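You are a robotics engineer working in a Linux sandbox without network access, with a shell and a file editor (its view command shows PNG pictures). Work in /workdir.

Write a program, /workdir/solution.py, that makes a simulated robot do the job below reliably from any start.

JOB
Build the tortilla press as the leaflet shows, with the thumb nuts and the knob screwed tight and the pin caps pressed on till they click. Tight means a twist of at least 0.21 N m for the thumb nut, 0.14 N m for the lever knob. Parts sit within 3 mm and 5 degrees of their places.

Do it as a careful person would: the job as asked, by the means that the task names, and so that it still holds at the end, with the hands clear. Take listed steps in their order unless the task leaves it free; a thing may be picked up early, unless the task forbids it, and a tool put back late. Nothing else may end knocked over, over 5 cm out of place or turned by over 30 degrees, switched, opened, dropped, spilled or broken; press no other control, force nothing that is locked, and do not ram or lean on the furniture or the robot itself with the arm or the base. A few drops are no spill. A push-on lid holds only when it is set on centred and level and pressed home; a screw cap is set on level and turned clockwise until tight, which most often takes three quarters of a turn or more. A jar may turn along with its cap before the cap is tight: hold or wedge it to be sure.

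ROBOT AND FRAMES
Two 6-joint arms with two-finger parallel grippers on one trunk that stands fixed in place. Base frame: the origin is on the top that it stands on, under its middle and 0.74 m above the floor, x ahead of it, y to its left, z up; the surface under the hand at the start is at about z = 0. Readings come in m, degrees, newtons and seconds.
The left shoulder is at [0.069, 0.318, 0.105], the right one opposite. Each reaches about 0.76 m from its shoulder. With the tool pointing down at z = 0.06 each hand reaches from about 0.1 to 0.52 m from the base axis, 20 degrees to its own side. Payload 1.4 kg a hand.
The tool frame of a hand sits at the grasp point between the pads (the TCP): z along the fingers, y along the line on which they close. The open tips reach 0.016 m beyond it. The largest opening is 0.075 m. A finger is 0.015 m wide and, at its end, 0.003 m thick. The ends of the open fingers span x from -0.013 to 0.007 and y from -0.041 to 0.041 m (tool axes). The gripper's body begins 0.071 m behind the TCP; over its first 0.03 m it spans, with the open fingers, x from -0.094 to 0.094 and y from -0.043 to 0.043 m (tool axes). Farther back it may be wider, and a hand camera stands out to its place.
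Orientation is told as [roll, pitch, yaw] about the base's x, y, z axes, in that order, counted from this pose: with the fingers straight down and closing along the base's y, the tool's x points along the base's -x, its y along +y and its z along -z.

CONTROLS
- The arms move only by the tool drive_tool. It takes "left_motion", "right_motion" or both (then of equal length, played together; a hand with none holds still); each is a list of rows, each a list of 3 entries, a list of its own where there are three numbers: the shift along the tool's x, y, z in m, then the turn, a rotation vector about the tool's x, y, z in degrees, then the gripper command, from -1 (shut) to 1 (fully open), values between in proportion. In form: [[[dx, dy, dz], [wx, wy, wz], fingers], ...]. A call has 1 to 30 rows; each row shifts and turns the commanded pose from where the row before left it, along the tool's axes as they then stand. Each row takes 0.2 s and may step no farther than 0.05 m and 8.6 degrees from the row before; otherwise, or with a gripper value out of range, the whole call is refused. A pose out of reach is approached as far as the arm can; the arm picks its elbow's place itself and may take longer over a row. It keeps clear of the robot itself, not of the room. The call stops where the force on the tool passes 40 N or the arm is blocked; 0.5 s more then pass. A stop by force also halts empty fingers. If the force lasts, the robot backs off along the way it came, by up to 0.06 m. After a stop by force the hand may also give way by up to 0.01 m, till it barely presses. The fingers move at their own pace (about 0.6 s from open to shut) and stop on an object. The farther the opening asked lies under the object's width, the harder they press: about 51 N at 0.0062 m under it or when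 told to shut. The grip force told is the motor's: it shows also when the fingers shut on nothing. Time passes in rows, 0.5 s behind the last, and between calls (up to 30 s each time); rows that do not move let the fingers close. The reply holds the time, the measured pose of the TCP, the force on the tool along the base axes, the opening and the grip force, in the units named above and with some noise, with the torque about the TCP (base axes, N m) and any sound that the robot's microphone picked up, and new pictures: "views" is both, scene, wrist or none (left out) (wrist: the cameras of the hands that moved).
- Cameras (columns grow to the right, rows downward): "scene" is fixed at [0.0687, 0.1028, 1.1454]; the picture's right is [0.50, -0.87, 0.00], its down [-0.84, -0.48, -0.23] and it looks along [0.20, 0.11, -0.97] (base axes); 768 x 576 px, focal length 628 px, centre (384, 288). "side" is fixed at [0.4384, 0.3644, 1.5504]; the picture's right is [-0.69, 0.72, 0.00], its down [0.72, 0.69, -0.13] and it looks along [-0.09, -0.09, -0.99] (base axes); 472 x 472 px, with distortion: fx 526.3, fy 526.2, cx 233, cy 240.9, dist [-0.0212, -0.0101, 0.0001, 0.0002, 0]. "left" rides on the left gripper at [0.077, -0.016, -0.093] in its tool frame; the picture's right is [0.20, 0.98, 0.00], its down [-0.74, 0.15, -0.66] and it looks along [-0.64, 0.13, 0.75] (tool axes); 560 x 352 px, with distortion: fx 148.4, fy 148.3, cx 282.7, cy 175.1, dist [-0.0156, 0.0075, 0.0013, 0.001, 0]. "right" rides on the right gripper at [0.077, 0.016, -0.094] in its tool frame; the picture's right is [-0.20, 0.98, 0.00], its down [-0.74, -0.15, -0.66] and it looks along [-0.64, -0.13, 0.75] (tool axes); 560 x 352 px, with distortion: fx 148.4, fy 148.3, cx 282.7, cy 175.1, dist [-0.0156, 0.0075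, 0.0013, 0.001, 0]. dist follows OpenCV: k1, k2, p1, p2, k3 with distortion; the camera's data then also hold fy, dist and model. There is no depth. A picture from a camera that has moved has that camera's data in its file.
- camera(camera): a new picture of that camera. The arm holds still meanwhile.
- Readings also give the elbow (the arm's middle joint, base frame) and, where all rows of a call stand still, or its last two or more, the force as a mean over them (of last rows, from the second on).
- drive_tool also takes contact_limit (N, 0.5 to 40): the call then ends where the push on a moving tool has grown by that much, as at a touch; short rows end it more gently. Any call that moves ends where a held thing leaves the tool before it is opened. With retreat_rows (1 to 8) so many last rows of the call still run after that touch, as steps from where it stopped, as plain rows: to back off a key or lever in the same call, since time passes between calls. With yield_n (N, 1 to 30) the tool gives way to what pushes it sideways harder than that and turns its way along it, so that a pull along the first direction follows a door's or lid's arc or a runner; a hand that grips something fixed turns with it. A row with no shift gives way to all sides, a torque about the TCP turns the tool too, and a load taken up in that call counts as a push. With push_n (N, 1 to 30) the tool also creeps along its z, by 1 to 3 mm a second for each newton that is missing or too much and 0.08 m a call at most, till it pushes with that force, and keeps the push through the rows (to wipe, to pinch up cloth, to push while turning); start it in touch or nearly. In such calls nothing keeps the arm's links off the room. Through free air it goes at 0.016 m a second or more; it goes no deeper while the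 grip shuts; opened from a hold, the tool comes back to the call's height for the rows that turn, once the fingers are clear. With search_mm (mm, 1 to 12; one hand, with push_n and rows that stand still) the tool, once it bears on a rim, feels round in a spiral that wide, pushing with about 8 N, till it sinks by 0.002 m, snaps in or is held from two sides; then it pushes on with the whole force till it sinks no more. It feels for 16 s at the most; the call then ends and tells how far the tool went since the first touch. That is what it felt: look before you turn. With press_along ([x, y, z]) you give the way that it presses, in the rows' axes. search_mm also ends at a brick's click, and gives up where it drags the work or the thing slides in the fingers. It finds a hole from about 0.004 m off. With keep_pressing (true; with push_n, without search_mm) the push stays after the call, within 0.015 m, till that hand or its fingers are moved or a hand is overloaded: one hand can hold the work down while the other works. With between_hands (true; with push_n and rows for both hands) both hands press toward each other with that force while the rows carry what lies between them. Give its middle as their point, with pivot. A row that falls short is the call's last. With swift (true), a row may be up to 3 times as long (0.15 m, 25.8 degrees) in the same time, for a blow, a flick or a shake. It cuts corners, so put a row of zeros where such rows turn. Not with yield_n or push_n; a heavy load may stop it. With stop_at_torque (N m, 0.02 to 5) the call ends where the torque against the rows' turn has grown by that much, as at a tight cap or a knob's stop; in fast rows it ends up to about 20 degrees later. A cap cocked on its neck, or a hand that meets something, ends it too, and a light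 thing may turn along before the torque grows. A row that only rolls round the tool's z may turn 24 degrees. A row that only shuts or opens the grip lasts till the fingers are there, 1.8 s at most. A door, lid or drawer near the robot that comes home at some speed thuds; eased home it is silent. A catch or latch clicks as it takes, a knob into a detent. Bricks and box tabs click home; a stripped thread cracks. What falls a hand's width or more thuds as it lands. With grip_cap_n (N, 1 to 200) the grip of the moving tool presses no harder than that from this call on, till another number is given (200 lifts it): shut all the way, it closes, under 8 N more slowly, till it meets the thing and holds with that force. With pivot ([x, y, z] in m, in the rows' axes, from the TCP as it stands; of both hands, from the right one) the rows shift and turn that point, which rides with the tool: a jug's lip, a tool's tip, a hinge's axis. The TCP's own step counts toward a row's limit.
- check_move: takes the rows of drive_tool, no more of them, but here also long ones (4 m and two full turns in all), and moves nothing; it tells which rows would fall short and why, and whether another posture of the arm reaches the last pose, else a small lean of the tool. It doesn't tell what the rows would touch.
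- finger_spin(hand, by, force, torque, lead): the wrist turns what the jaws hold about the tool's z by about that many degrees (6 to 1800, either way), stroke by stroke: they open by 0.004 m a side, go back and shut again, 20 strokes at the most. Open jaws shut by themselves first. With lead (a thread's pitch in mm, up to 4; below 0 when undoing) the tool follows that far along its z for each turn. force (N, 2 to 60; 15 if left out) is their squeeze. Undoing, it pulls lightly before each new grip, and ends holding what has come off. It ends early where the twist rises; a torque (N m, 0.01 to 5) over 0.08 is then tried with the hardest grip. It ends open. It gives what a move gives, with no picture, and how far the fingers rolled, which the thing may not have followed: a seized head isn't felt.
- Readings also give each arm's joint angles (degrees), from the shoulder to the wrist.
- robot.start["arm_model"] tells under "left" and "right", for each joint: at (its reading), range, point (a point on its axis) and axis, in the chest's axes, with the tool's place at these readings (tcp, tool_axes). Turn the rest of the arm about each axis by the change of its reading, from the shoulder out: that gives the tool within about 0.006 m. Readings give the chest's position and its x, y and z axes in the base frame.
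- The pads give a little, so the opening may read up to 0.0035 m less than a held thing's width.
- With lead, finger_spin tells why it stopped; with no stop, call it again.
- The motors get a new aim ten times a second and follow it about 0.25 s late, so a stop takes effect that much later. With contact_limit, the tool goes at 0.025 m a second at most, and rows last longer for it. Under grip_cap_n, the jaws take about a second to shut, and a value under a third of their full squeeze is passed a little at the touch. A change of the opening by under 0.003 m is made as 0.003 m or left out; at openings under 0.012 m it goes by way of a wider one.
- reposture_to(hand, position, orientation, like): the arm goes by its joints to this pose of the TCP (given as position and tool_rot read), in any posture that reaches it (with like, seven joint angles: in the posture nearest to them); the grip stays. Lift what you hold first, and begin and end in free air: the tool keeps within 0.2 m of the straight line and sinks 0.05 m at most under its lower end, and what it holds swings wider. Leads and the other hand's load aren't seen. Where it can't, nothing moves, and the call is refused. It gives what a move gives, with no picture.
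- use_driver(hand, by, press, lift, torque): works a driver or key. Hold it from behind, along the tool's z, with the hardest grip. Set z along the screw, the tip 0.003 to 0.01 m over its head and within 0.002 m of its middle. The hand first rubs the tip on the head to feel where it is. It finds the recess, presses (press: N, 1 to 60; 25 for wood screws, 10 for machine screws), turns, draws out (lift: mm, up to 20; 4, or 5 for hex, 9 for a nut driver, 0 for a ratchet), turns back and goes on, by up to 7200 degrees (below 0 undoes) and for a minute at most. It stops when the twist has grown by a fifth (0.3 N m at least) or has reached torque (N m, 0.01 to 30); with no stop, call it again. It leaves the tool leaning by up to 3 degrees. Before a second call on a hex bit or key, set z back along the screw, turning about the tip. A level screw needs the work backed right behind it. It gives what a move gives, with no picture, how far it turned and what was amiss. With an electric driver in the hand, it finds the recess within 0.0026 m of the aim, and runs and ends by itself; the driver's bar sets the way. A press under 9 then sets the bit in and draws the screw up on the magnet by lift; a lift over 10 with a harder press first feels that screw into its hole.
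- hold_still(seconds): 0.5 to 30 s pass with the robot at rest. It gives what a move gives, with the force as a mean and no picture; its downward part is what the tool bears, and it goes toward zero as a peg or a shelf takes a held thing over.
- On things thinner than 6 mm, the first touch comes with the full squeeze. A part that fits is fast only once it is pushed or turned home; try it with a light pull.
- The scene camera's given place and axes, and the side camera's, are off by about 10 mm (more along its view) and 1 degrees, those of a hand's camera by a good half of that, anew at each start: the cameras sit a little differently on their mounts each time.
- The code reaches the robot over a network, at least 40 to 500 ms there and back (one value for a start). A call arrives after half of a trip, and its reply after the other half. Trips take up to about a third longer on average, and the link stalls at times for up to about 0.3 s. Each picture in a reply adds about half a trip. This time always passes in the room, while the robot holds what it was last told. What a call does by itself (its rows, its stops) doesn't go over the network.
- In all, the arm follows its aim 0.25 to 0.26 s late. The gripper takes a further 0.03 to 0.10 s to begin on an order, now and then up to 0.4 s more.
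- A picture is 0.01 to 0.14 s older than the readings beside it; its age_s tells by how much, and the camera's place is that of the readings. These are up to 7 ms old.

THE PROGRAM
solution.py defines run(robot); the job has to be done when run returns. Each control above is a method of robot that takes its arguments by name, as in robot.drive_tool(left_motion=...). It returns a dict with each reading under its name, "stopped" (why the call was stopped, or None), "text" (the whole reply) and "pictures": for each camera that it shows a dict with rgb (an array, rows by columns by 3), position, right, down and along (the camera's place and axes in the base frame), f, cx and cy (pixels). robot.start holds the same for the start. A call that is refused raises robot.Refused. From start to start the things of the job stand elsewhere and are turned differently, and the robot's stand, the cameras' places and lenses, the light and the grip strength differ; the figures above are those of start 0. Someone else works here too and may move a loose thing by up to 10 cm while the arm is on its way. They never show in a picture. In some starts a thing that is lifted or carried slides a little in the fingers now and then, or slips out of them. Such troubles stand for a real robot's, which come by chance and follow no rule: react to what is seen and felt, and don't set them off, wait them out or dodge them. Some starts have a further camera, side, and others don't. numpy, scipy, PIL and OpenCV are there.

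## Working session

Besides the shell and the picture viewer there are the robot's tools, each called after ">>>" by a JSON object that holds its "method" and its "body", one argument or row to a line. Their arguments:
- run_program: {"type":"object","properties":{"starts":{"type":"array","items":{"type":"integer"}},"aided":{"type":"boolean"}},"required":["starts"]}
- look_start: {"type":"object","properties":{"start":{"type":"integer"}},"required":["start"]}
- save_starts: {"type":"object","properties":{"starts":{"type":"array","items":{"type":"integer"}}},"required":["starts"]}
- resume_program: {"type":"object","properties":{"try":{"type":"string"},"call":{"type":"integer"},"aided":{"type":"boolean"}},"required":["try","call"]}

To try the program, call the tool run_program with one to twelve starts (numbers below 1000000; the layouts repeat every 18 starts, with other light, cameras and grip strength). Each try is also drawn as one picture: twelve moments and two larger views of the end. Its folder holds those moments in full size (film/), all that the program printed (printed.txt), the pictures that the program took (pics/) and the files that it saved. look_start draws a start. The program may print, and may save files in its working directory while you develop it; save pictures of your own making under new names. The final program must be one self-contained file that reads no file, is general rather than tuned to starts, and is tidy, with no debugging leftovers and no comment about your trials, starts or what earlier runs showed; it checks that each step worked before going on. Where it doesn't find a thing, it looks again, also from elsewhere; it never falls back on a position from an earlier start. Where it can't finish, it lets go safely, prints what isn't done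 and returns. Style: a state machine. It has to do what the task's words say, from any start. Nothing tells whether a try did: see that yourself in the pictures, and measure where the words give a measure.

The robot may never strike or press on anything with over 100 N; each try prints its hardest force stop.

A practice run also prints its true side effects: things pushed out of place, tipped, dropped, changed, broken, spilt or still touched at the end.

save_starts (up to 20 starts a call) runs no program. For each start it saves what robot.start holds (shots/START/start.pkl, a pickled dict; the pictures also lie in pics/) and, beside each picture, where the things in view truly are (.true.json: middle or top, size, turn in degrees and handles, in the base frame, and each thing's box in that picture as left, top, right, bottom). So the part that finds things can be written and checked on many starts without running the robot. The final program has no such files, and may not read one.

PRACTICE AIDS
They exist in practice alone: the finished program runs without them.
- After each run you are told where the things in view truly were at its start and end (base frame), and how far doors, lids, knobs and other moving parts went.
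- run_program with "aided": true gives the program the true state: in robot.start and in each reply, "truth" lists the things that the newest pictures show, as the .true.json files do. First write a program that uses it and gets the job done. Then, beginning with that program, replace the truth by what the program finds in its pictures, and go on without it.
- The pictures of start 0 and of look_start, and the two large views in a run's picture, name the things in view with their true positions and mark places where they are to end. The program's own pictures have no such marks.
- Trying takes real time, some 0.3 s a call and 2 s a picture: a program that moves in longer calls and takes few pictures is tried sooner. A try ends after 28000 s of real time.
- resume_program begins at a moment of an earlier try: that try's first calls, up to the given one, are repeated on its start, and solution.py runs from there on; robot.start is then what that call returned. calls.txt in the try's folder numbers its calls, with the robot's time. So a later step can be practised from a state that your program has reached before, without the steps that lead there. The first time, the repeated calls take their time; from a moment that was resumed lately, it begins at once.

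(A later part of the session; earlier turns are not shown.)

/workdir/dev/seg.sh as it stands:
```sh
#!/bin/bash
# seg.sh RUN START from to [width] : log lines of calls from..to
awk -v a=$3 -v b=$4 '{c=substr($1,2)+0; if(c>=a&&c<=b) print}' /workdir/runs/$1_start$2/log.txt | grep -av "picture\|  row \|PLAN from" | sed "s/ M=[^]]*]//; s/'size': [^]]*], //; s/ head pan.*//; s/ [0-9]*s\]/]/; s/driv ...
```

```bash
cd /workdir; cat src/s06_space.py; sed -n 1,185p src/s10_plan.py
```

```text
# ---------------------------------------------------------------------------------------------
# Keeping clear of things
# ---------------------------------------------------------------------------------------------

SIGHT = 0.04
ROOMY = 0.015
JOINT_PACE = np.array([1.6, 1.6, 1.3, 1, 1, 1])
WALL_WAYS = np.array([X, Y, -Y])
LINK_BALL_COUNT = sum(map(len, LINK_BALLS.values()))


def shape_distance(shape, points):
    """How far points, given in a shape's frame, lie outside its boxes."""
    nearest = np.full(len(points), np.inf)
    for middle, half, rounding in shape.boxes:
        x, y, z = (np.abs(points - middle) - half + (rounding, rounding, 0)).T
        flat = np.hypot(np.maximum(x, 0), np.maximum(y, 0)) + np.minimum(np.maximum(x, y), 0) - rounding
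        outside = np.hypot(np.maximum(flat, 0), np.maximum(z, 0))
        nearest = np.minimum(nearest, outside + np.minimum(np.maximum(flat, z), 0))
    return nearest


def shape_clearance(shape, T, centres, radii):
    """The gap between a shape at T and each of a stack of ball sets, up to SIGHT."""
    gaps = np.full(len(centres), SIGHT)
    local = apply(inv(T), centres)
    beyond = np.abs(local - shape.middle) - (shape.high - shape.low) / 2
    sets, balls = np.nonzero(np.maximum(np.maximum(beyond[..., 0], beyond[..., 1]), beyond[..., 2])
                             < radii + SIGHT)
    np.minimum.at(gaps, sets, shape_distance(shape, local[sets, balls]) - radii[balls])
    return gaps


class Space:
    """What one arm has to keep clear of.

    solids: (shape, pose) pairs. load: the (shape, pose in the hand) of what is carried.
    walls: how far they stand along WALL_WAYS. other: the other arm's balls.
    """

    def __init__(self, arm, opening, solids, walls, other=None, load=None):
        self.arm, self.opening, self.walls, self.other, self.load = arm, opening, walls, other, load
        self.solids = solids + [(STAND, np.eye(4))]
        self.skeleton = np.vstack([apply(T, shape.skeleton) for shape, T in self.solids])

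    def clearance(self, qs):
        parts = np.array_split(qs, 1 + len(qs) // 250)
        return np.concatenate([self.some_clearance(part) for part in parts if len(part)] + [[]])

    def some_clearance(self, qs):
        centres, radii = self.arm.balls(qs, self.opening)
        gaps = np.full(len(qs), SIGHT)
        if self.load:
            shape, seat = self.load
            held = self.arm.frames(qs)[-1] @ seat
            centres = np.concatenate([centres, apply(held, shape.skeleton)], 1)
            radii = np.r_[radii, np.zeros(len(shape.skeleton))]
            offsets = self.skeleton - apply(held, shape.middle)[:, None]
            sets, points = np.nonzero((offsets ** 2).sum(-1) < (shape.radius + SIGHT) ** 2)
            local = np.einsum("ni,nij->nj", offsets[sets, points], held[sets, :3, :3]) + shape.middle
            np.minimum.at(gaps, sets, shape_distance(shape, local))
        gaps = np.minimum(gaps, (centres[..., 2] - radii).min(1))
        gaps = np.minimum(gaps, (self.walls - centres @ WALL_WAYS.T - radii[:, None]).min((1, 2)))
        low, high = centres.min((0, 1)) - 0.1, centres.max((0, 1)) + 0.1
        for shape, T in self.solids:
            middle = apply(T, shape.middle)
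            if norm(middle - np.clip(middle, low, high)) < shape.radius:
                first = 2 if shape is STAND else 0
                gaps = np.minimum(gaps, shape_clearance(shape, T, centres[:, first:], radii[first:]))
        far_balls = slice(LINK_BALL_COUNT, None)
        for i in range(4):
            own = norm(centres[:, far_balls] - centres[:, i:i + 1]) - radii[far_balls] - radii[i]
            gaps = np.minimum(gaps, own.min(1))
        if self.other:
            gaps = np.minimum(gaps, ball_clearance(centres, radii, *self.other))
        return gaps

    def zone_gap(self, qs):
        """How far the hand, where it is read to be, keeps from the zones round the arms' feet."""
        balls = self.arm.hand_balls(self.opening)[len(PALM_BALLS):]
        centres = apply(self.arm.as_read(qs), balls[:, :3])
        return np.min([shape_clearance(FOOT_ZONE, mount, centres, balls[:, 3]) for mount in MOUNTS.values()], 0)

    def rate(self, poses, ways, length):
        """A cost for standing at each of poses and leaving it along its way; inf if impossible."""
        distances = (0, 0.004, length / 2, length)
        stops = raised(poses.reshape(-1, 1, 4, 4), distances, np.reshape(ways, (-1, 1, 3)))
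        qs = self.arm.solve(stops)
        slack = self.arm.slack(qs).min(1)
        slack[np.nan_to_num(np.abs(np.diff(qs, axis=1)).max((1, 2))) > 30] = -99
        costs = np.full(len(stops), np.inf)
        good = np.flatnonzero(slack > 1.5)
        gaps = self.clearance(qs[good].reshape(-1, 6)).reshape(len(good), len(distances))
        cramped = 3 * (1 - np.minimum(gaps[:, 1:].min(1) / 0.008, 1)) ** 2
        strained = 2 * (1 - np.minimum(slack[good] / 10, 1)) ** 2 + 0.3 * (qs[good, 0, 5] / 90) ** 2
        barred = 5 * ramp(np.minimum(self.zone_gap(qs[good, 0]), self.zone_gap(qs[good, -1])), 0.02, -0.015)
        costs[good] = np.where(gaps.min(1) > 0.3 * MM, cramped + strained + barred, np.inf)
        for mishap in self.arm.mishaps:
            errors = inv(mishap) @ stops[:, 0]
            costs += 3 * ramp(norm(errors[:, :3, 3]), 0.09, 0.04) * ramp(np.trace(errors, axis1=1, axis2=2), 3.7, 4)
        return costs.reshape(poses.shape[:-2])

    def nudged(self, q, way):
        """Joint angles near q with the hand shifted by about way."""
        for _ in range(3):
            J = body_jacobian(q) * np.r_[1, 1, 1, 0.05, 0.05, 0.05][:, None]
            J[:, (q > self.arm.high - 3) | (q < self.arm.low + 3)] = 0
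            wanted = np.r_[way @ chain(q)[-1][:3, :3] / 3, 0, 0, 0]
            q = q + np.linalg.solve(J.T @ J + 2e-7 * np.eye(6), J.T @ wanted)
            q = np.clip(q, self.arm.low + 2, self.arm.high - 2)
        return q

    def route(self, start, goal):
        """A list of joint angles from start to goal through free air, or None."""
        ends = np.array([start, goal])
        end_gaps, end_zone_gaps = self.clearance(ends) - 0.5 * MM, self.zone_gap(ends) - 1 * MM
        end_points = self.arm.frames(ends)[-1][:, :3, 3]
        if end_gaps[1] < -1.5 * MM:
            return None

        def passable(qs, margin):
            away = norm(self.arm.frames(qs)[-1][:, None, :3, 3] - end_points)
            return ((self.clearance(qs) >= np.minimum((end_gaps + 0.12 * away).min(1), margin))
                    & (self.zone_gap(qs) >= np.minimum((end_zone_gaps + 0.2 * away).min(1), margin + 0.01)))

        line = start + np.outer((0, 0.15, 0.35, 0.5, 0.65, 0.85, 1), goal - start)
        nodes = [self.nudged(q, Z * height) for q in line for height in (0.025, 0.055, 0.09, 0.14, 0.2)]
        nodes += [self.nudged(q, np.r_[aside, height]) for q in ends[np.minimum(end_gaps, end_zone_gaps) < ROOMY]
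                  for aside in disc(0.045, corners=8) for height in (0, 0.04)]
        random = np.random.default_rng(0)
        for margin, extra in ((ROOMY, 0), (ROOMY / 2, 60), (ROOMY / 3, 200), (ROOMY / 6, 200)):
            scattered = np.array(nodes)[random.integers(len(nodes), size=extra)]
            scattered = scattered + random.normal(0, 1, (extra, 6)) * (12, 12, 12, 18, 18, 25)
            vias = np.vstack([nodes, scattered[self.arm.slack(scattered) > 2]])
            path = self.search(np.vstack([ends, vias[passable(vias, margin)]]),
                               lambda qs: passable(qs, margin).all())
            if path is not None:
                return path
        return None

    def search(self, nodes, passable):
        """The shortest passable way from the first node to the second; edges are tried lazily."""
        heights = self.arm.frames(nodes)[-1][:, 2, 3]
        lengths = norm((nodes[:, None] - nodes) * JOINT_PACE)
        costs = lengths ** 1.1 * (1 + (8 if self.load else 1) * np.maximum.outer(heights, heights)) + 15
        tried = np.zeros(costs.shape, bool)
        for _ in range(150):
            before = dijkstra(costs, indices=0, return_predecessors=True)[1]
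            if before[1] < 0:
                return None
            order = [1]
            while order[0] != 0:
                order.insert(0, before[order[0]])
            for a, b in zip(order, order[1:]):
                if not tried[a, b]:
                    tried[a, b] = tried[b, a] = True
                    if not passable(np.linspace(nodes[a], nodes[b], int(lengths[a, b] / 2) + 3)):
                        costs[a, b] = costs[b, a] = 0
                        break
            else:
                return nodes[order]
        return None


def ball_clearance(centres, radii, others, other_radii):
    """The gap between each of a stack of ball sets and one further set, up to SIGHT."""
    gaps = np.full(len(centres), SIGHT)
    low = (others - other_radii[:, None]).min(0) - SIGHT
    high = (others + other_radii[:, None]).max(0) + SIGHT
    sets, balls = np.nonzero(norm(centres - np.clip(centres, low, high)) < radii)
    if len(sets):
        between_balls = cdist(centres[sets, balls], others) - other_radii
        np.minimum.at(gaps, sets, between_balls.min(1) - radii[balls])
    return gaps


# ---------------------------------------------------------------------------------------------
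# Choosing hands, grips and places
# ---------------------------------------------------------------------------------------------

HOVER = 0.035
WIDE, NARROW = 0.014, 0.007
STROKE_STEP = 12
SNAP_FORCE = 18.0
FURTHER_RELAY = 12.0

# grip: the hand in the thing's frame. way: along which it leaves. place: where the thing goes.
Move = namedtuple("Move", "cost arm thing grip way place is_relay")
Strokes = namedtuple("Strokes", "cost arm axis grip sweep")
Options = namedtuple("Options", "poses ways costs")


def cheapest(poses, ways, costs):
    """Keeps the cheapest option in each row."""
    rows, best = np.arange(len(costs)), costs.argmin(1)
    return Options(poses[rows, best], np.broadcast_to(ways, costs.shape + (3,))[rows, best], costs[rows, best])


def yielding(arm, qs, way):
    """A cost for how far the aims must lie beyond the hand to press along way."""
    aims = qs + joint_torques(qs, [(6, PINCH, way * SNAP_FORCE)]) * (1 / NM_PER_DEGREE + arm.joints.sag)
    lead = norm((chain(aims)[-1] - chain(qs)[-1])[:, :3, 3])
    return 2 * (lead / 0.1) ** 2 + 5 * ramp(arm.slack(aims), 2, -4)


class Planner(Finder):
    def room(self, arm, opening, without, alone=False):
        """An empty hand's space with the other arm parked, or left out."""
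        space, other = self.space(arm, opening, without, carrying=False), self.other(arm)
        space.other = None if alone else other.balls(self.parking(other), FULL_OPENING)
        return space

    def rate_picks(self, arm, thing, T, ask=False):
        """For each grip, the best way to take a thing lying at T: from above, or along the fingers."""
        how = HANDLING[thing.kind]
        space = self.room(arm, how.width + WIDE, [thing])
        poses = T @ how.turns @ grip_poses(thing.kind)[:, None]
        ways = np.concatenate([np.broadcast_to(Z, poses.shape[:2] + (3,)), -poses[..., :3, 2]], 1)
        poses = np.concatenate([poses, poses], 1)
        costs = np.where(ways[..., 2] > 0.6, space.rate(poses, ways, HOVER) + 2 * (1 - ways[..., 2]), np.inf)
        if ask:
            costs[self.barred(space, poses, ways, costs + grip_costs(thing.kind)[:, None])] = np.inf
        return cheapest(poses, ways, costs)

    def barred(self, space, poses, ways, costs):
        """Which picks to drop: those near an arm's foot, but for a few that the robot says it allows."""
        arm, near, allowed = space.arm, np.isfinite(costs), 0
        qs = arm.solve(raised(poses[near][:, None], (HOVER, HOVER / 2, 0), ways[near][:, None]))
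        near[near.copy()] = np.minimum(space.zone_gap(qs[:, 0]), space.zone_gap(qs[:, -1])) < 0.022
        worth = near & (costs < costs[~near].min(initial=np.inf))
        for i in np.argsort(np.where(worth, costs, np.inf), None)[:min(worth.sum(), 30)]:
            i = np.unravel_index(i, costs.shape)
            for each in self.arms:
                self.park(each)
            if abs(arm.opening - space.opening) > 1 * MM:
                self.set_fingers(arm, space.opening)
            outward = unit(min(((poses[i] - mount)[:3, 3] * (1, 1, 0) for mount in MOUNTS.values()), key=norm))
            hover, grip = arm.solve(raised(raised(poses[i], (HOVER, 0), ways[i]), -0.003, outward))
            outside = space.nudged(hover, outward * 0.08)
            stations = [arm.q, OVERLOOK + SWIVEL * outside[0] / 2, outside]
            if self.permits(arm, [*np.linspace(*stations[:2], 8)[1:], *np.linspace(*stations[1:], 8)[1:], hover, grip]):
                near[i], allowed = False, allowed + 1
                if allowed == 4:
                    break
        return near

    def rate_puts(self, arm, thing, T, pin=None):
        """For each grip, the best way to bring a thing to T; a cap needs the other hand on its pin."""
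        how = HANDLING[thing.kind]
        poses, way = T @ how.seat_turns @ grip_poses(thing.kind)[:, None], T[:3, :3] @ how.way
        costs = self.room(arm, how.width + NARROW, [thing], pin).rate(poses, way, how.travel)
        if pin:
            good = np.isfinite(costs)
            costs[good] += self.rate_pairs(arm, poses[good], pin)[1].min(0, initial=np.inf)
        return cheapest(poses, way, costs)

    def rate_holds(self, arm, thing):
        """The ways to take hold of a pin's head or a cap where it sits."""
        space = self.room(arm, HANDLING[thing.kind].width + WIDE, [thing], alone=True)
        poses = thing.pose @ ANY_ROLL @ np.array([grip.pose for grip in HOLDS[thing.kind]])[:, None]
        costs = space.rate(poses, -poses[..., :3, 2], HOVER)
        return poses[np.isfinite(costs)], costs[np.isfinite(costs)]

    def rate_pairs(self, arm, poses, pin):
        """The other hand's holds on a pin, and the cost of each with each of this hand's poses at the cap."""
        other, way = self.other(arm), pin.pose[:3, 1]
        if not len(poses) or arm.side * way[1] > 0:
            return [], np.zeros((0, len(poses)))
        holds, costs = self.rate_holds(other, pin)
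        if not len(holds):
            return [], np.zeros((0, len(poses)))
        qs, other_qs = arm.solve(poses), other.solve(holds)
        balls, (others, radii) = arm.balls(qs, 0.03), other.balls(other_qs, 0.03)
        gaps = np.array([ball_clearance(*balls, centres, radii) for centres in others])
        costs = (costs + yielding(other, other_qs, -way))[:, None] + yielding(arm, qs, way)
        return holds, np.where(gaps > 0.004, costs + 3 * ramp(gaps, 0.025, 0) ** 2, np.inf)

    def plan_move(self, things, T, pin=None):
        """The best move of one of things to T, or else to a place from which it can go on to T."""
        puts = {arm: self.rate_puts(arm, things[0], T, pin) for arm in self.arms}
        picks = {(thing, arm): self.rate_picks(arm, thing, thing.pose, ask=True) for thing in things for arm in self.arms}
        move = min((self.join(arm, thing, picks[thing, arm], puts[arm]) for thing, arm in picks),
                   key=lambda move: move.cost)
        if move.cost > 4 + min(options.costs.min() for options in puts.values()):
            for thing in things:
                relay = self.plan_relay(thing, {arm: picks[thing, arm] for arm in self.arms}, puts)
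                move = relay if relay and relay.cost + 2 < move.cost else move
        if move.cost > 100:
            raise Trouble(f"no grip takes the {things[0].kind} to its place")
        return move

    def join(self, arm, thing, picks, puts):
        costs = picks.costs + puts.costs + grip_costs(thing.kind)
        i = costs.argmin()
        grip = inv(thing.pose) @ picks.poses[i]
        return Move(costs[i], arm, thing, grip, picks.ways[i], puts.poses[i] @ inv(grip), False)

    def plan_regrip(self, thing):
        """The best grip on a part where it sits."""
        picks = {arm: self.rate_picks(arm, thing, thing.pose) for arm in self.arms}
        move = min((self.join(arm, thing, picks[arm], picks[arm]) for arm in self.arms), key=lambda move: move.cost)
        if move.cost > 100:
            raise Trouble(f"no hand can take the {thing.kind} again")
        return move

    def vacant_spots(self, thing):
        """Poses at which a thing could lie on the table, and how far from everything else."""
        cells = grid(np.arange(80) * 0.01, np.arange(-100, 100) * 0.01, [0.005])
        gaps = np.minimum((self.walls - cells @ WALL_WAYS.T).min(1), cells[:, 0])
        for shape, T in [(t.shape, t.pose) for t in self.things if t is not thing] + [(STAND, np.eye(4))]:
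            for height in (0, 0.03):
                gaps = np.minimum(gaps, shape_distance(shape, apply(inv(T), cells + Z * height)))
        random = np.random.default_rng(len(self.belief.frames) + int(self.reply["t"]))
        spots = stands(random.uniform((0.05, -0.7, 0), (0.62, 0.7, 360), (12000, 3))) @ GUISES[thing.kind].lying
        body = grid(*(np.linspace(a, b, 2 + int((b - a) / 0.02)) for a, b in zip(thing.shape.low[:2], thing.shape.high)), [0])
        i, j = np.moveaxis(np.rint(apply(spots, body)[..., :2] / 0.01).astype(int), -1, 0)
        room = gaps.reshape(80, 200)[np.clip(i, 0, 79), np.clip(j + 100, 0, 199)].min(1)
        return spots[room > 0.015], room[room > 0.015]

    def plan_relay(self, thing, picks, puts):
        """A move to a free place on the table, where some hand can take the thing anew."""
        spots, room = self.vacant_spots(thing)
        puts = {arm: options._replace(costs=np.minimum(options.costs, options.costs.min() + FURTHER_RELAY))
                for arm, options in puts.items()}
        turns = HANDLING[thing.kind].turns
        poses = turns[turns[:, 2, 2] > 0.99][::1 + len(turns) // 12] @ grip_poses(thing.kind)[:, None]
        spots, room = (values[:300000 // poses[..., 0, 0].size] for values in (spots, room))
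        first, second = [], []
        for arm in self.arms:
            into, tools = inv(arm.foot.pose), spots[:, None, None] @ poses
            slack = np.minimum(*(arm.slack(unchain(into @ shift(z=z) @ tools) - arm.joints.offsets) for z in (0, HOVER)))
            costs = 2 * ramp(slack.max(2), 12, 0) ** 2 + 1e3 * (slack.max(2) < 3) + grip_costs(thing.kind)
            first.append((costs + picks[arm].costs).min(1))
            second.append((costs + puts[arm].costs).min(1))
        extras = 2 * ramp(room, 0.045, 0.01) ** 2 + 2 * norm(spots[:, :3, 3] - thing.centre)
        hopes = np.min(first, 0) + np.min(second, 0) + extras
        best = None
        for i in np.argsort(hopes)[:25]:
            if hopes[i] > (best.cost - 0.7 if best else 100):
                break
            there = {arm: self.rate_picks(arm, thing, spots[i]) for arm in self.arms}
            move = min((self.join(arm, thing, picks[arm], there[arm]) for arm in self.arms), key=lambda m: m.cost)
            cost = move.cost + extras[i] + min(self.join(arm, thing, there[arm], puts[arm]).cost for arm in self.arms)
            if cost < (best.cost if best else 100):
                best = move._replace(cost=cost, is_relay=True)
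        return best

    def plan_set_down(self, arm):
        """The move that puts what a hand holds on a free place near by."""
        thing, how = arm.held, HANDLING[arm.held.kind]
        spots, room = self.vacant_spots(thing)
        costs = 2 * ramp(room, 0.045, 0.01) ** 2 + 5 * norm(spots[:, :3, 3] - thing.centre)
        poses = spots[:, None] @ how.turns[::1 + len(how.turns) // 12] @ inv(thing.local)
        costs = np.where((arm.slack(arm.solve(poses)) > 8) & (poses[..., 2, 2] < -0.4), costs[:, None], np.inf)
        likeliest = costs.argsort(None)[:300]
        poses, costs = poses.reshape(-1, 4, 4)[likeliest], costs.ravel()[likeliest]
        costs += self.room(arm, how.width + WIDE, [thing]).rate(poses, Z, HOVER)
        if not np.isfinite(costs).any():
            raise Trouble(f"there is no place for the {thing.kind}")
        return Move(costs.min(), arm, thing, inv(thing.local), Z, poses[costs.argmin()] @ thing.local, True)
```

```bash
cd /workdir; for s in 45 46 47 48 51 52 53; do echo == $s; grep -a "TROUBLE" runs/038_start$s/log.txt | sed 's/ [0-9]*s\]/]/; s/TROUBLE //' | awk '{c=$1; $1=""; if($0==p){n++}else{if(p!="")print f,p,"x"n; p=$0; f=c; n=1}} END{print f,p,"x"n}' | cut -c1-140 | head -14; done
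```

```text
== 45
[210]  the nut does not get tight x1
[223]  the fingers closed to 0.0136 m on the nut x1
[295]  the right hand cannot reach there x1
[436]  the nut does not go into its place x2
[755]  the fingers closed to 0.0071 m on the nut x1
[878]  the nut does not go into its place x2
[996]  no free way for the left arm x16
== 46
[183]  the fingers closed to 0.0000 m on the nut x1
[286]  the nut does not go into its place x1
[290]  no free way for the right arm x14
[447]  the nut does not go into its place x1
== 47
[357]  the fingers closed to 0.0003 m on the nut x1
[495]  no nut is to be found x10
== 48
[369]  the fingers closed to 0.0000 m on the nut x1
[432]  the right hand cannot reach there x1
[435]  no free way for the right arm x2
[561]  the right hand cannot reach there x1
[565]  no free way for the right arm x1
[635]  the right hand cannot reach there x1
[639]  no free way for the right arm x1
[763]  the nut does not go into its place x1
[793]  the right hand cannot reach there x1
[919]  the nut does not go into its place x2
== 51
[260]  the fingers closed to 0.0144 m on the nut x1
[331]  no free way for the right arm x1
[636]  no nut is to be found x11
== 52
[233]  the fingers closed to 0.0080 m on the nut x1
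[353]  the nut does not go into its place x2
[467]  no free way for the right arm x1
[584]  the nut does not go into its place x2
[825]  the nut has jammed over its seat x1
[925]  the fingers closed to 0.0000 m on the nut x1
[1077]  no nut is to be found x10
== 53
[158]  the fingers closed to 0.0000 m on the nut x1
[275]  the nut does not go into its place x3
[575]  the nut has jammed over its seat x1
[916]  no nut is to be found x11
```

```bash
cd /workdir; cat dev/replay.py dev/why.py; for x in "45 288 295" "48 426 436" "51 327 331" "45 992 997"; do set -- $x; echo == $x; bash dev/seg.sh 038 $1 $2 $3 150 | grep -av "see \|SITS" | sed 's/dq=[^]]*] //' | tail -16; done
```

```text
from t_s2 import *
def views(run):
    vs=sorted(glob.glob(f'/workdir/runs/{run}/view*.pkl'))
    fs=sorted((f for f in glob.glob(f'/workdir/runs/{run}/pics/*.png') if '/000_' not in f),key=lambda f:int(os.path.basename(f).split('_')[0]))
    return {int(v[-8:-4]):(v,f) for v,f in zip(vs,fs)}
def load_view(vf):
    v=pickle.load(open(vf[0],'rb')); d=dict(v['data']); d['rgb']=cv2.imread(vf[1])[...,::-1].copy(); return v,Picture(d)
def load_cp(run,call):
    class U(pickle.Unpickler):
        def persistent_load(s,i): return Fake(None) if i=='robot' else globals()[i[6:]]
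    f=[f for f in sorted(glob.glob(f'/workdir/runs/{run}/cp*.pkl')) if int(os.path.basename(f)[2:6])<=call][-1]
    return U(open(f,'rb')).load()[1]
def rig_at(run,call,vs=None):
    "the last checkpoint before a view, with arms and things set as they were at that view"
    vs=vs or views(run); call=max(c for c in vs if c<=call); v,p=load_view(vs[call]); job=load_cp(run,call)
    pool=job.things+job.missing; job.things=[]
    for k,T,fitted in v['things']:
        t=min((t for t in pool if t.kind==k),key=lambda t:norm(t.pose[:3,3]-T[:3,3])); pool.remove(t); job.things.append(t); t.want=T
    job.missing=pool
    for a in job.arms:
        q,a.width,C,H,held=v['arms'][a.name]; a.joints.move_to(q); a.aim=q; a.opening=a.width; a.hand.local=inv(a.tool.pose)@H; a.camera.local=inv(H)@C
        a.held=None if held is None else job.things[held]
        if a.held: a.held.parent=a.hand
    for t in sorted(job.things,key=lambda t:t.parent is not None): t.local=t.want if t.parent is None else inv(t.parent.pose)@t.want
    return job,v,p
from replay import *
def why(sp,q,things):
    "the nearest obstacles at one posture"
    c,r=sp.arm.balls(q,sp.opening); out={'table':((c[:,2]-r).min(),(c[:,2]-r).argmin())}
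    g=(sp.walls-c@WALL_WAYS.T-r[:,None]).min(1); out['wall']=(g.min(),g.argmin())
    for sh,T in sp.solids:
        n=next((k for k,v in SHAPES.items() if v is sh),'STAND'); g=shape_distance(sh,apply(inv(T),c))-r
        if n=='STAND': g[:2]=1
        if g.min()<out.get(n,(9,))[0]: out[n]=(g.min(),g.argmin())
    if sp.other: g=(cdist(c,sp.other[0])-sp.other[1]).min(1)-r; out['other']=(g.min(),g.argmin())
    g=np.min([norm(c[LINK_BALL_COUNT:]-c[i])-r[LINK_BALL_COUNT:]-r[i] for i in range(4)],0); out['own']=(g.min(),LINK_BALL_COUNT+g.argmin())
    names=['link%d'%i for i in range(LINK_BALL_COUNT)]+['palm']*len(PALM_BALLS)+['finger']*2*len(FINGER_BALLS)+['motor']*4+['lens']+['stalk']*3
    return ' '.join(f'{k}:{v[0]/MM:.0f}({names[v[1]]})' for k,v in sorted(out.items(),key=lambda kv:kv[1][0])[:3])
def lean(T): return np.degrees(np.arccos(-T[2,2]))
== 45 288 295
[288] r n=14 p=[208.56 144.79 77.28] lag=[-1.13 -1.55 -2.67] F=[-0.7, -0.4, -0.9] w=25.2/51.3 
[289] r n=14 p=[208.53 145.31 78.36] lag=[0.17 -1.43 -1.57] F=[-1.6, -1.8, -2.9] w=25.2/51.3 
[292] r n=15 p=[208.87 145.82 99.18] lag=[-0.49 1.29 3.22] F=[-0.2, -0.9, -0.7] w=25.2/51.3 
[293] r n=14 p=[208.8 144.53 95.42] lag=[-1. 0.15 -0.59] F=[-0.2, -4.2, -2.4] w=25.2/51.3 
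[295] TROUBLE the right hand cannot reach there
[295] STATE recover thumb nut 1
== 48 426 436
[426] r n=10 p=[455.01 14.35 65.34] lag=[1.85 1.43 5.3 ] F=[2.2, 1.5, 1.1] w=26.7/57.5 
[426] WORK 9.0 [0.82 2.36 9.01 0.56 -0.46 0.17]
[427] r n=10 p=[455.45 14.59 65.04] lag=[2.39 1.64 10.69] F=[-0.9, -1.7, 0.0] w=26.7/58.4 
[427] WORK 8.8 [1.14 3.03 8.76 1.21 -0.68 0.08]
[427] SHORT 8.8
[429] r n=3 p=[457.26 16.46 74.75] lag=[4.13 0.3 7.38] F=[3.9, 4.2, 1.2] w=26.7/57.9 
[430] l n=22 p=[397.41 133.88 108.99] lag=[1.89 1.1 0.32] F=[-1.0, 3.2, -0.9] w=75.0/0.1 
[430] WATCH left True [-55.71 115.32 95.97] 0.6s
[432] TROUBLE the right hand cannot reach there
[432] STATE recover thumb nut 3
[433] r n=2 p=[457.11 15.95 73.94] lag=[3.53 0.49 6.67] F=[-0.3, -0.8, 0.1] w=26.7/57.8 
[435] SCAN found [] missing [nut] 1.0s
[435] STATE set_down thumb nut 3
[435] TROUBLE no free way for the right arm
[435] STATE recover thumb nut 3
[436] r n=2 p=[457.01 16. 73.93] lag=[3.53 0.49 6.67] F=[0.5, -1.1, 0.1] w=26.7/58.1 
== 51 327 331
[327] l n=10 p=[171.67 -77.61 65.15] lag=[0.3 -0.69 10.08] F=[-0.2, 0.8, 3.4] w=25.4/53.1 
[327] WORK 8.5 [0.55 -0.93 8.5 -0.78 -0.57 0.1 ]
[328] l n=10 p=[173.4 -82.75 68.79] lag=[-0.65 -1.42 0.62] F=[-1.3, 3.1, -1.2] w=25.4/53.1 
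[328] WORK 12.1 [-0.21 -1.55 12.14 -0.04 -0.3 -0.3 ]
[329] l n=10 p=[172.8 -83.46 65.26] lag=[-0.25 -1.79 8.38] F=[-0.5, 2.5, 0.9] w=25.4/52.6 
[329] WORK 8.6 [-0.54 -2.64 8.6 -0.72 -0.48 -0.14]
[329] SHORT 8.6
[331] l n=3 p=[172.09 -80.05 67.78] lag=[-0.76 -1.27 0.16] F=[-1.0, 2.5, -1.6] w=25.4/53.0 
[331] TROUBLE no free way for the right arm
[331] STATE recover thumb nut 2
== 45 992 997
[993] l n=3 p=[210.56 37.96 68.51] lag=[-0.84 1.6 -0.87] F=[0.2, -2.1, -0.6] w=26.9/51.5 
[993] TROUBLE the nut does not go into its place
[993] STATE recover thumb nut 2
[994] l n=2 p=[210.9 37.88 68.24] lag=[-0.53 1.5 -1.07] F=[0.6, -0.4, -1.5] w=26.9/51.1 
[996] SCAN found [] missing [nut, nut] 0.7s
[996] STATE set_down thumb nut 2
[996] TROUBLE no free way for the left arm
[996] STATE recover thumb nut 2
[997] l n=2 p=[211.28 37.85 68.38] lag=[-0.43 1.5 -0.97] F=[0.0, -0.5, -1.2] w=26.9/51.0 
```

```bash
cd /workdir; grep -al "slipped out" runs/*/log.txt; grep -a "left the tool" runs/*/log.txt | grep -av stop_at_torque | cut -c1-200; grep -a "heard" runs/03[3-8]*/log.txt | grep -av snap | sed 's/dq=.*heard/ heard/' | cut -c1-200 | head -30; ls runs/038_start49 | grep -v "^view\|^ov\|^cp"; cat runs/038_start49/printed.txt | tail -5
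```

```text
runs/031_start0/log.txt
runs/033_start1/log.txt
runs/035_start42/log.txt
runs/031_start0/log.txt:[59 123s] drive_tool r n=9 p=[ 302.96 -128.01  120.79] lag=[ 13.66 -19.79   0.52] dq=[ -2.32   3.61  -3.23   0.03  -0.88 -21.43] F=[-0.4, 0.9, 0.8] M=[0.0, 0.03, -0.03] w=0.0/3
runs/033_start1/log.txt:[108 268s] drive_tool l n=12 p=[451.92 135.9   80.05] lag=[232.41  16.55 -13.49] dq=[ 20.42  45.51 -57.02  11.89   1.78   8.58] F=[-1.2, 0.0, 0.4] M=[-0.02, -0.01, -0.02] w=0.0
runs/035_start42/log.txt:[49 106s] drive_tool r n=6 p=[ 342.44 -307.6   115.48] lag=[ 3.39 -0.33  3.03] dq=[-0.01  0.34  0.13 -0.04 -0.02  0.06] F=[-1.4, -0.4, -1.7] M=[0.01, -0.05, -0.01] w=0.0/42.8 
calls.txt
film
film.png
joints.txt
log.txt
pics
printed.txt
solution.py
lever: done
lever pin: done
lever cap: done
knob: done
The tortilla press is built.
```

```bash
cd /workdir; bash dev/seg.sh 035 42 40 66 190 | sed 's/dq=[^]]*] //' | head -60; echo; bash dev/seg.sh 031 0 54 60 190 | sed 's/dq=[^]]*] //' | tail -14
```

```text
[40] see base OK 0.69/644 d [0.1 0. -0.3 -0. -0. -0. ] sd [0.25 0.15 0.57 0.1 0.12 0.06] 0.06s
[40] see plate OK 0.61/515 d [0.1 -0. -0.7 0.1 0.1 -0.1] sd [0.37 0.33 0.66 0.12 0.09 0.12] 0.04s
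[40] see lever OK 0.46/45 d [0. 0. -0. 0. -0. 0.] sd [0.4 0.2 0.83 0.1 0.12 0.09] 0.02s
[40] see hinge OK 0.79/58 d [0. 0. -0. -0. 0. 0.] sd [0.3 0.27 0.93 0.12 0.1 0.17] 0.02s
[40] see fork OK 0.54/184 d [0.1 0. 0. -0. 0. -0. ] sd [0.28 0.19 0.64 0.09 0.12 0.11] 0.03s
[40] see rest OK 0.61/65 d [-0. 0. 0. 0. 0. 0.] sd [0.27 0.22 0.6 0.09 0.12 0.18] 0.02s
[40] see pad OK 0.83/135 d [-0. -0. -0. -0. 0. 0.] sd [0.26 0.16 0.75 0.1 0.12 0.22] 0.02s
[40] see pin OK 0.50/66 d [-0. 0. 0. -0. 0. -0.] sd [0.27 0.31 0.65 0.09 0.12 0.41] 0.02s
[40] see pin OK 0.47/61 d [-0. 0.1 0. 0. 0. -0. ] sd [0.28 0.26 0.59 0.09 0.12 0.37] 0.02s
[40] see knob OK 0.70/34 d [0. 0. -0. 0. -0. -0.] sd [0.37 0.26 0.66 0.09 0.12 0.3 ] 0.02s
[40] see nut OK 0.72/31 d [0. -0. -0. -0. -0. 0.] sd [0.32 0.23 0.52 0.09 0.12 0.3 ] 0.02s
[40] see nut OK 0.69/38 d [0. 0. -0. -0. -0. -0.] sd [0.34 0.34 0.7 0.09 0.12 0.3 ] 0.02s
[40] see nut OK 0.68/33 d [-0. 0. -0. 0. 0. 0.] sd [0.46 0.3 0.68 0.09 0.12 0.3 ] 0.02s
[40] see nut OK 0.70/37 d [-0. 0. -0. 0. 0. 0.] sd [0.29 0.2 0.54 0.09 0.12 0.3 ] 0.02s
[40] see cap OK 0.55/38 0.56/42 0.57/48 d [-0. -0. 0. 0. 0. -0.] sd [0.27 0.19 0.64 0.09 0.12 0.78] 0.10s
[40] see cap OK 0.51/42 0.51/42 0.51/42 d [-0. -0. 0. 0. 0. -0.] sd [0.3 0.2 0.54 0.09 0.12 1.16] 0.04s
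[40] see leaflet OK 0.85/373 d [0. 0. 0. 0. -0. -0.] sd [4.13 4.15 4.05 1.01 1.01 1.03] 0.04s
[40] SCAN found [] missing [] 0.8s
[40] MOVE right 0.2 [340.23 -308.11 45.85] way [0. 0. 1.] grip [1. 0. 77. -178. 0. 23.] 0.8s
[40] STATE fetch lever bracket
[41] r n=7 p=[339.18 -308.87 111.82] lag=[-0.7 -0.11 -0.14] F=[1.0, 0.0, 1.0] w=51.0/0.1 
[42] see base OK 0.58/529 d [1. -1.5 -0.6 -0.1 -0.1 -0.1] sd [0.4 0.33 0.32 0.09 0.12 0.09] 0.02s
[42] see lever OK 0.70/428 d [0.3 0.2 -0.2 -0. -0.1 0. ] sd [0.55 0.29 0.29 0.08 0.1 0.09] 0.02s
[42] see fork OK 0.43/457 0.43/456 0.44/459 d [0.4 -0.4 -0.1 0. -0. -0. ] sd [0.24 0.17 0.21 0.07 0.1 0.11] 0.16s
[42] see cap OK 0.52/84 d [-0.2 0.1 -0. 0. 0. -0. ] sd [0.27 0.23 0.24 0.08 0.11 1.08] 0.02s
[42] see cap OK 0.49/164 d [-0.3 0.1 0. 0. 0. 0. ] sd [0.17 0.2 0.25 0.08 0.1 0.64] 0.02s
[42] see leaflet OK 0.65/142 d [0.1 -0. 0.1 0. -0. -0. ] sd [4.12 4.15 4.05 1.01 1. 1.03] 0.04s
[43] r n=14 p=[338.82 -308.09 103.93] lag=[-1.1 -0.4 -0.93] F=[-0.3, 0.6, -0.7] w=51.0/0.1 
[44] see fork OK 0.43/482 0.43/479 0.43/480 d [0.1 -0.2 -0. -0. -0. 0. ] sd [0.23 0.19 0.25 0.09 0.11 0.12] 0.17s
[45] r n=4 p=[340.2 -307.76 82.91] lag=[0.41 -0.06 2.98] F=[1.0, 0.5, 2.0] w=51.0/0.0 
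[46] r n=14 p=[340.74 -306.66 77.62] lag=[0.85 0.45 0.62] F=[-0.2, -0.2, -0.4] w=51.0/0.0 
[47] r n=14 p=[339.65 -307.78 77.43] lag=[-0.25 -0.15 0.52] F=[0.3, 0.2, 0.2] w=51.0/0.1 
[48] r n=2 p=[339.74 -307.26 77.43] lag=[0.05 0.47 0.1 ] F=[-0.8, -0.5, 0.4] w=37.5/56.6 {grip_cap_n: 200} 
[49] r n=6 p=[342.44 -307.6 115.48] lag=[3.39 -0.33 3.03] F=[-1.4, -0.4, -1.7] w=0.0/42.8 stopped in row 6 (right hand): the held thing left the tool; t
[49] FORGET fork [343.68 -307.75 83.89]
[49] TROUBLE the fork slipped out of the fingers
[49] STATE recover lever bracket
[50] r n=4 p=[342.77 -307.39 115.92] lag=[0.1 -0.2 0. ] F=[0.2, 0.3, 0.6] w=8.1/0.1 
[51] r n=6 p=[334.9 -307.3 146.94] lag=[1.81 0.44 -2.53] F=[1.7, -0.9, 0.6] w=8.1/0.1 
[51] STATE choose lever bracket
[52] see base OK 0.69/644 d [0.1 0. -0.2 -0. -0. -0. ] sd [0.22 0.14 0.49 0.08 0.1 0.06] 0.04s
[52] see plate OK 0.61/516 d [0.1 -0.1 -0.3 0. 0. -0. ] sd [0.33 0.28 0.57 0.1 0.08 0.1 ] 0.03s
[52] see lever OK 0.66/172 d [0. 0. -0. 0. 0. -0.] sd [0.35 0.18 0.69 0.09 0.1 0.08] 0.03s
[52] see hinge OK 0.80/58 d [0. 0. -0. -0. 0. -0.] sd [0.27 0.25 0.81 0.11 0.09 0.17] 0.02s
[52] see rest OK 0.61/65 d [-0. 0. 0. 0. -0. 0.] sd [0.25 0.2 0.54 0.09 0.11 0.18] 0.02s
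[52] see pad OK 0.83/135 d [-0. 0. -0. -0. 0. 0.] sd [0.23 0.15 0.66 0.09 0.11 0.2 ] 0.02s
[52] see pin OK 0.50/66 d [-0. 0. 0. 0. 0. -0.] sd [0.25 0.28 0.58 0.09 0.11 0.38] 0.02s
[52] see pin OK 0.47/61 d [-0. 0. 0. 0. 0. -0.] sd [0.26 0.24 0.53 0.09 0.11 0.35] 0.02s
[52] see nut OK 0.72/31 d [0. -0. -0. -0. -0. 0.] sd [0.3 0.22 0.47 0.09 0.11 0.3 ] 0.02s
[52] see nut OK 0.69/38 d [0. 0. -0. -0. -0. -0.] sd [0.31 0.31 0.63 0.09 0.11 0.3 ] 0.02s
[52] see nut OK 0.70/17 d [0. 0.1 -0. 0. 0. -0. ] sd [0.42 0.28 0.6 0.09 0.11 0.3 ] 0.02s
[52] see nut OK 0.68/37 d [-0. 0. -0. 0. 0. 0.] sd [0.27 0.19 0.48 0.09 0.11 0.3 ] 0.02s
[52] see cap OK 0.55/39 0.56/44 0.58/50 d [-0. -0. 0. 0. 0. -0.] sd [0.23 0.17 0.56 0.09 0.11 0.63] 0.10s
[52] see cap OK 0.51/42 0.50/42 0.50/42 d [-0. -0. 0. 0. 0. -0.] sd [0.27 0.18 0.48 0.09 0.11 1.03] 0.04s
[52] see leaflet OK 0.85/373 d [0. 0. 0. 0. -0. -0.] sd [4.12 4.14 4.05 1.01 1. 1.03] 0.04s
[52] SCAN found [] missing [fork] 0.7s
[53] reposture_to r n=0 p=[335.04 -307.42 146.75] lag=[1.48 0.36 -2.56] F=[0.8, 0.4, -0.1] w=8.1/0.0 
[54] r n=2 p=[304.97 -307.62 187.67] lag=[0.15 -0.65 -2.72] F=[0.6, 1.0, -0.7] w=75.0/0.1 
[55] see base OK 0.65/568 d [-1.1 0.4 0.8 0.2 0.1 0.1] sd [0.39 0.31 0.3 0.08 0.11 0.1 ] 0.03s
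[55] see lever OK 0.69/385 d [0.6 0.2 -0.2 -0. -0. -0.1] sd [0.29 0.25 0.35 0.08 0.11 0.09] 0.02s

[54] r n=4 p=[334.47 -157.1 84.03] lag=[-0.16 -0.57 4.03] F=[1.2, 0.4, 1.3] w=51.0/0.0 
[55] r n=14 p=[334.62 -157.47 77.24] lag=[-0.12 -0.89 0.26] F=[0.6, 0.3, -0.2] w=51.0/0.1 
[56] r n=2 p=[334.34 -157.22 77.12] lag=[-0.42 0.32 -0.05] F=[-1.4, -1.6, 0.6] w=37.5/51.0 {grip_cap_n: 200} 
[57] r n=6 p=[333.7 -157.54 109.4 ] lag=[-0.76 -0.56 -2.51] F=[-0.3, -0.6, -3.0] w=37.5/51.4 
[58] see fork MOVED 0.09/410 0.15/417 0.27/336 d [1.7 -0.1 -23.3 0. -0.5 0.1] sd [0.54 0.32 0.89 0.23 0.84 0.39] 0.30s
[58] STATE set_down lever bracket
[59] r n=9 p=[302.96 -128.01 120.79] lag=[13.66 -19.79 0.52] F=[-0.4, 0.9, 0.8] w=0.0/39.2 stopped in row 6 (right hand): the held thing left the tool
[59] FORGET fork [304.53 -128.18 66.21]
[59] TROUBLE the fork slipped out of the fingers
[59] STATE recover lever bracket
[60] r n=4 p=[302.23 -127.4 121.53] lag=[-0.5 0.4 0.4] F=[-1.4, -1.0, -0.9] w=8.1/0.3 
```

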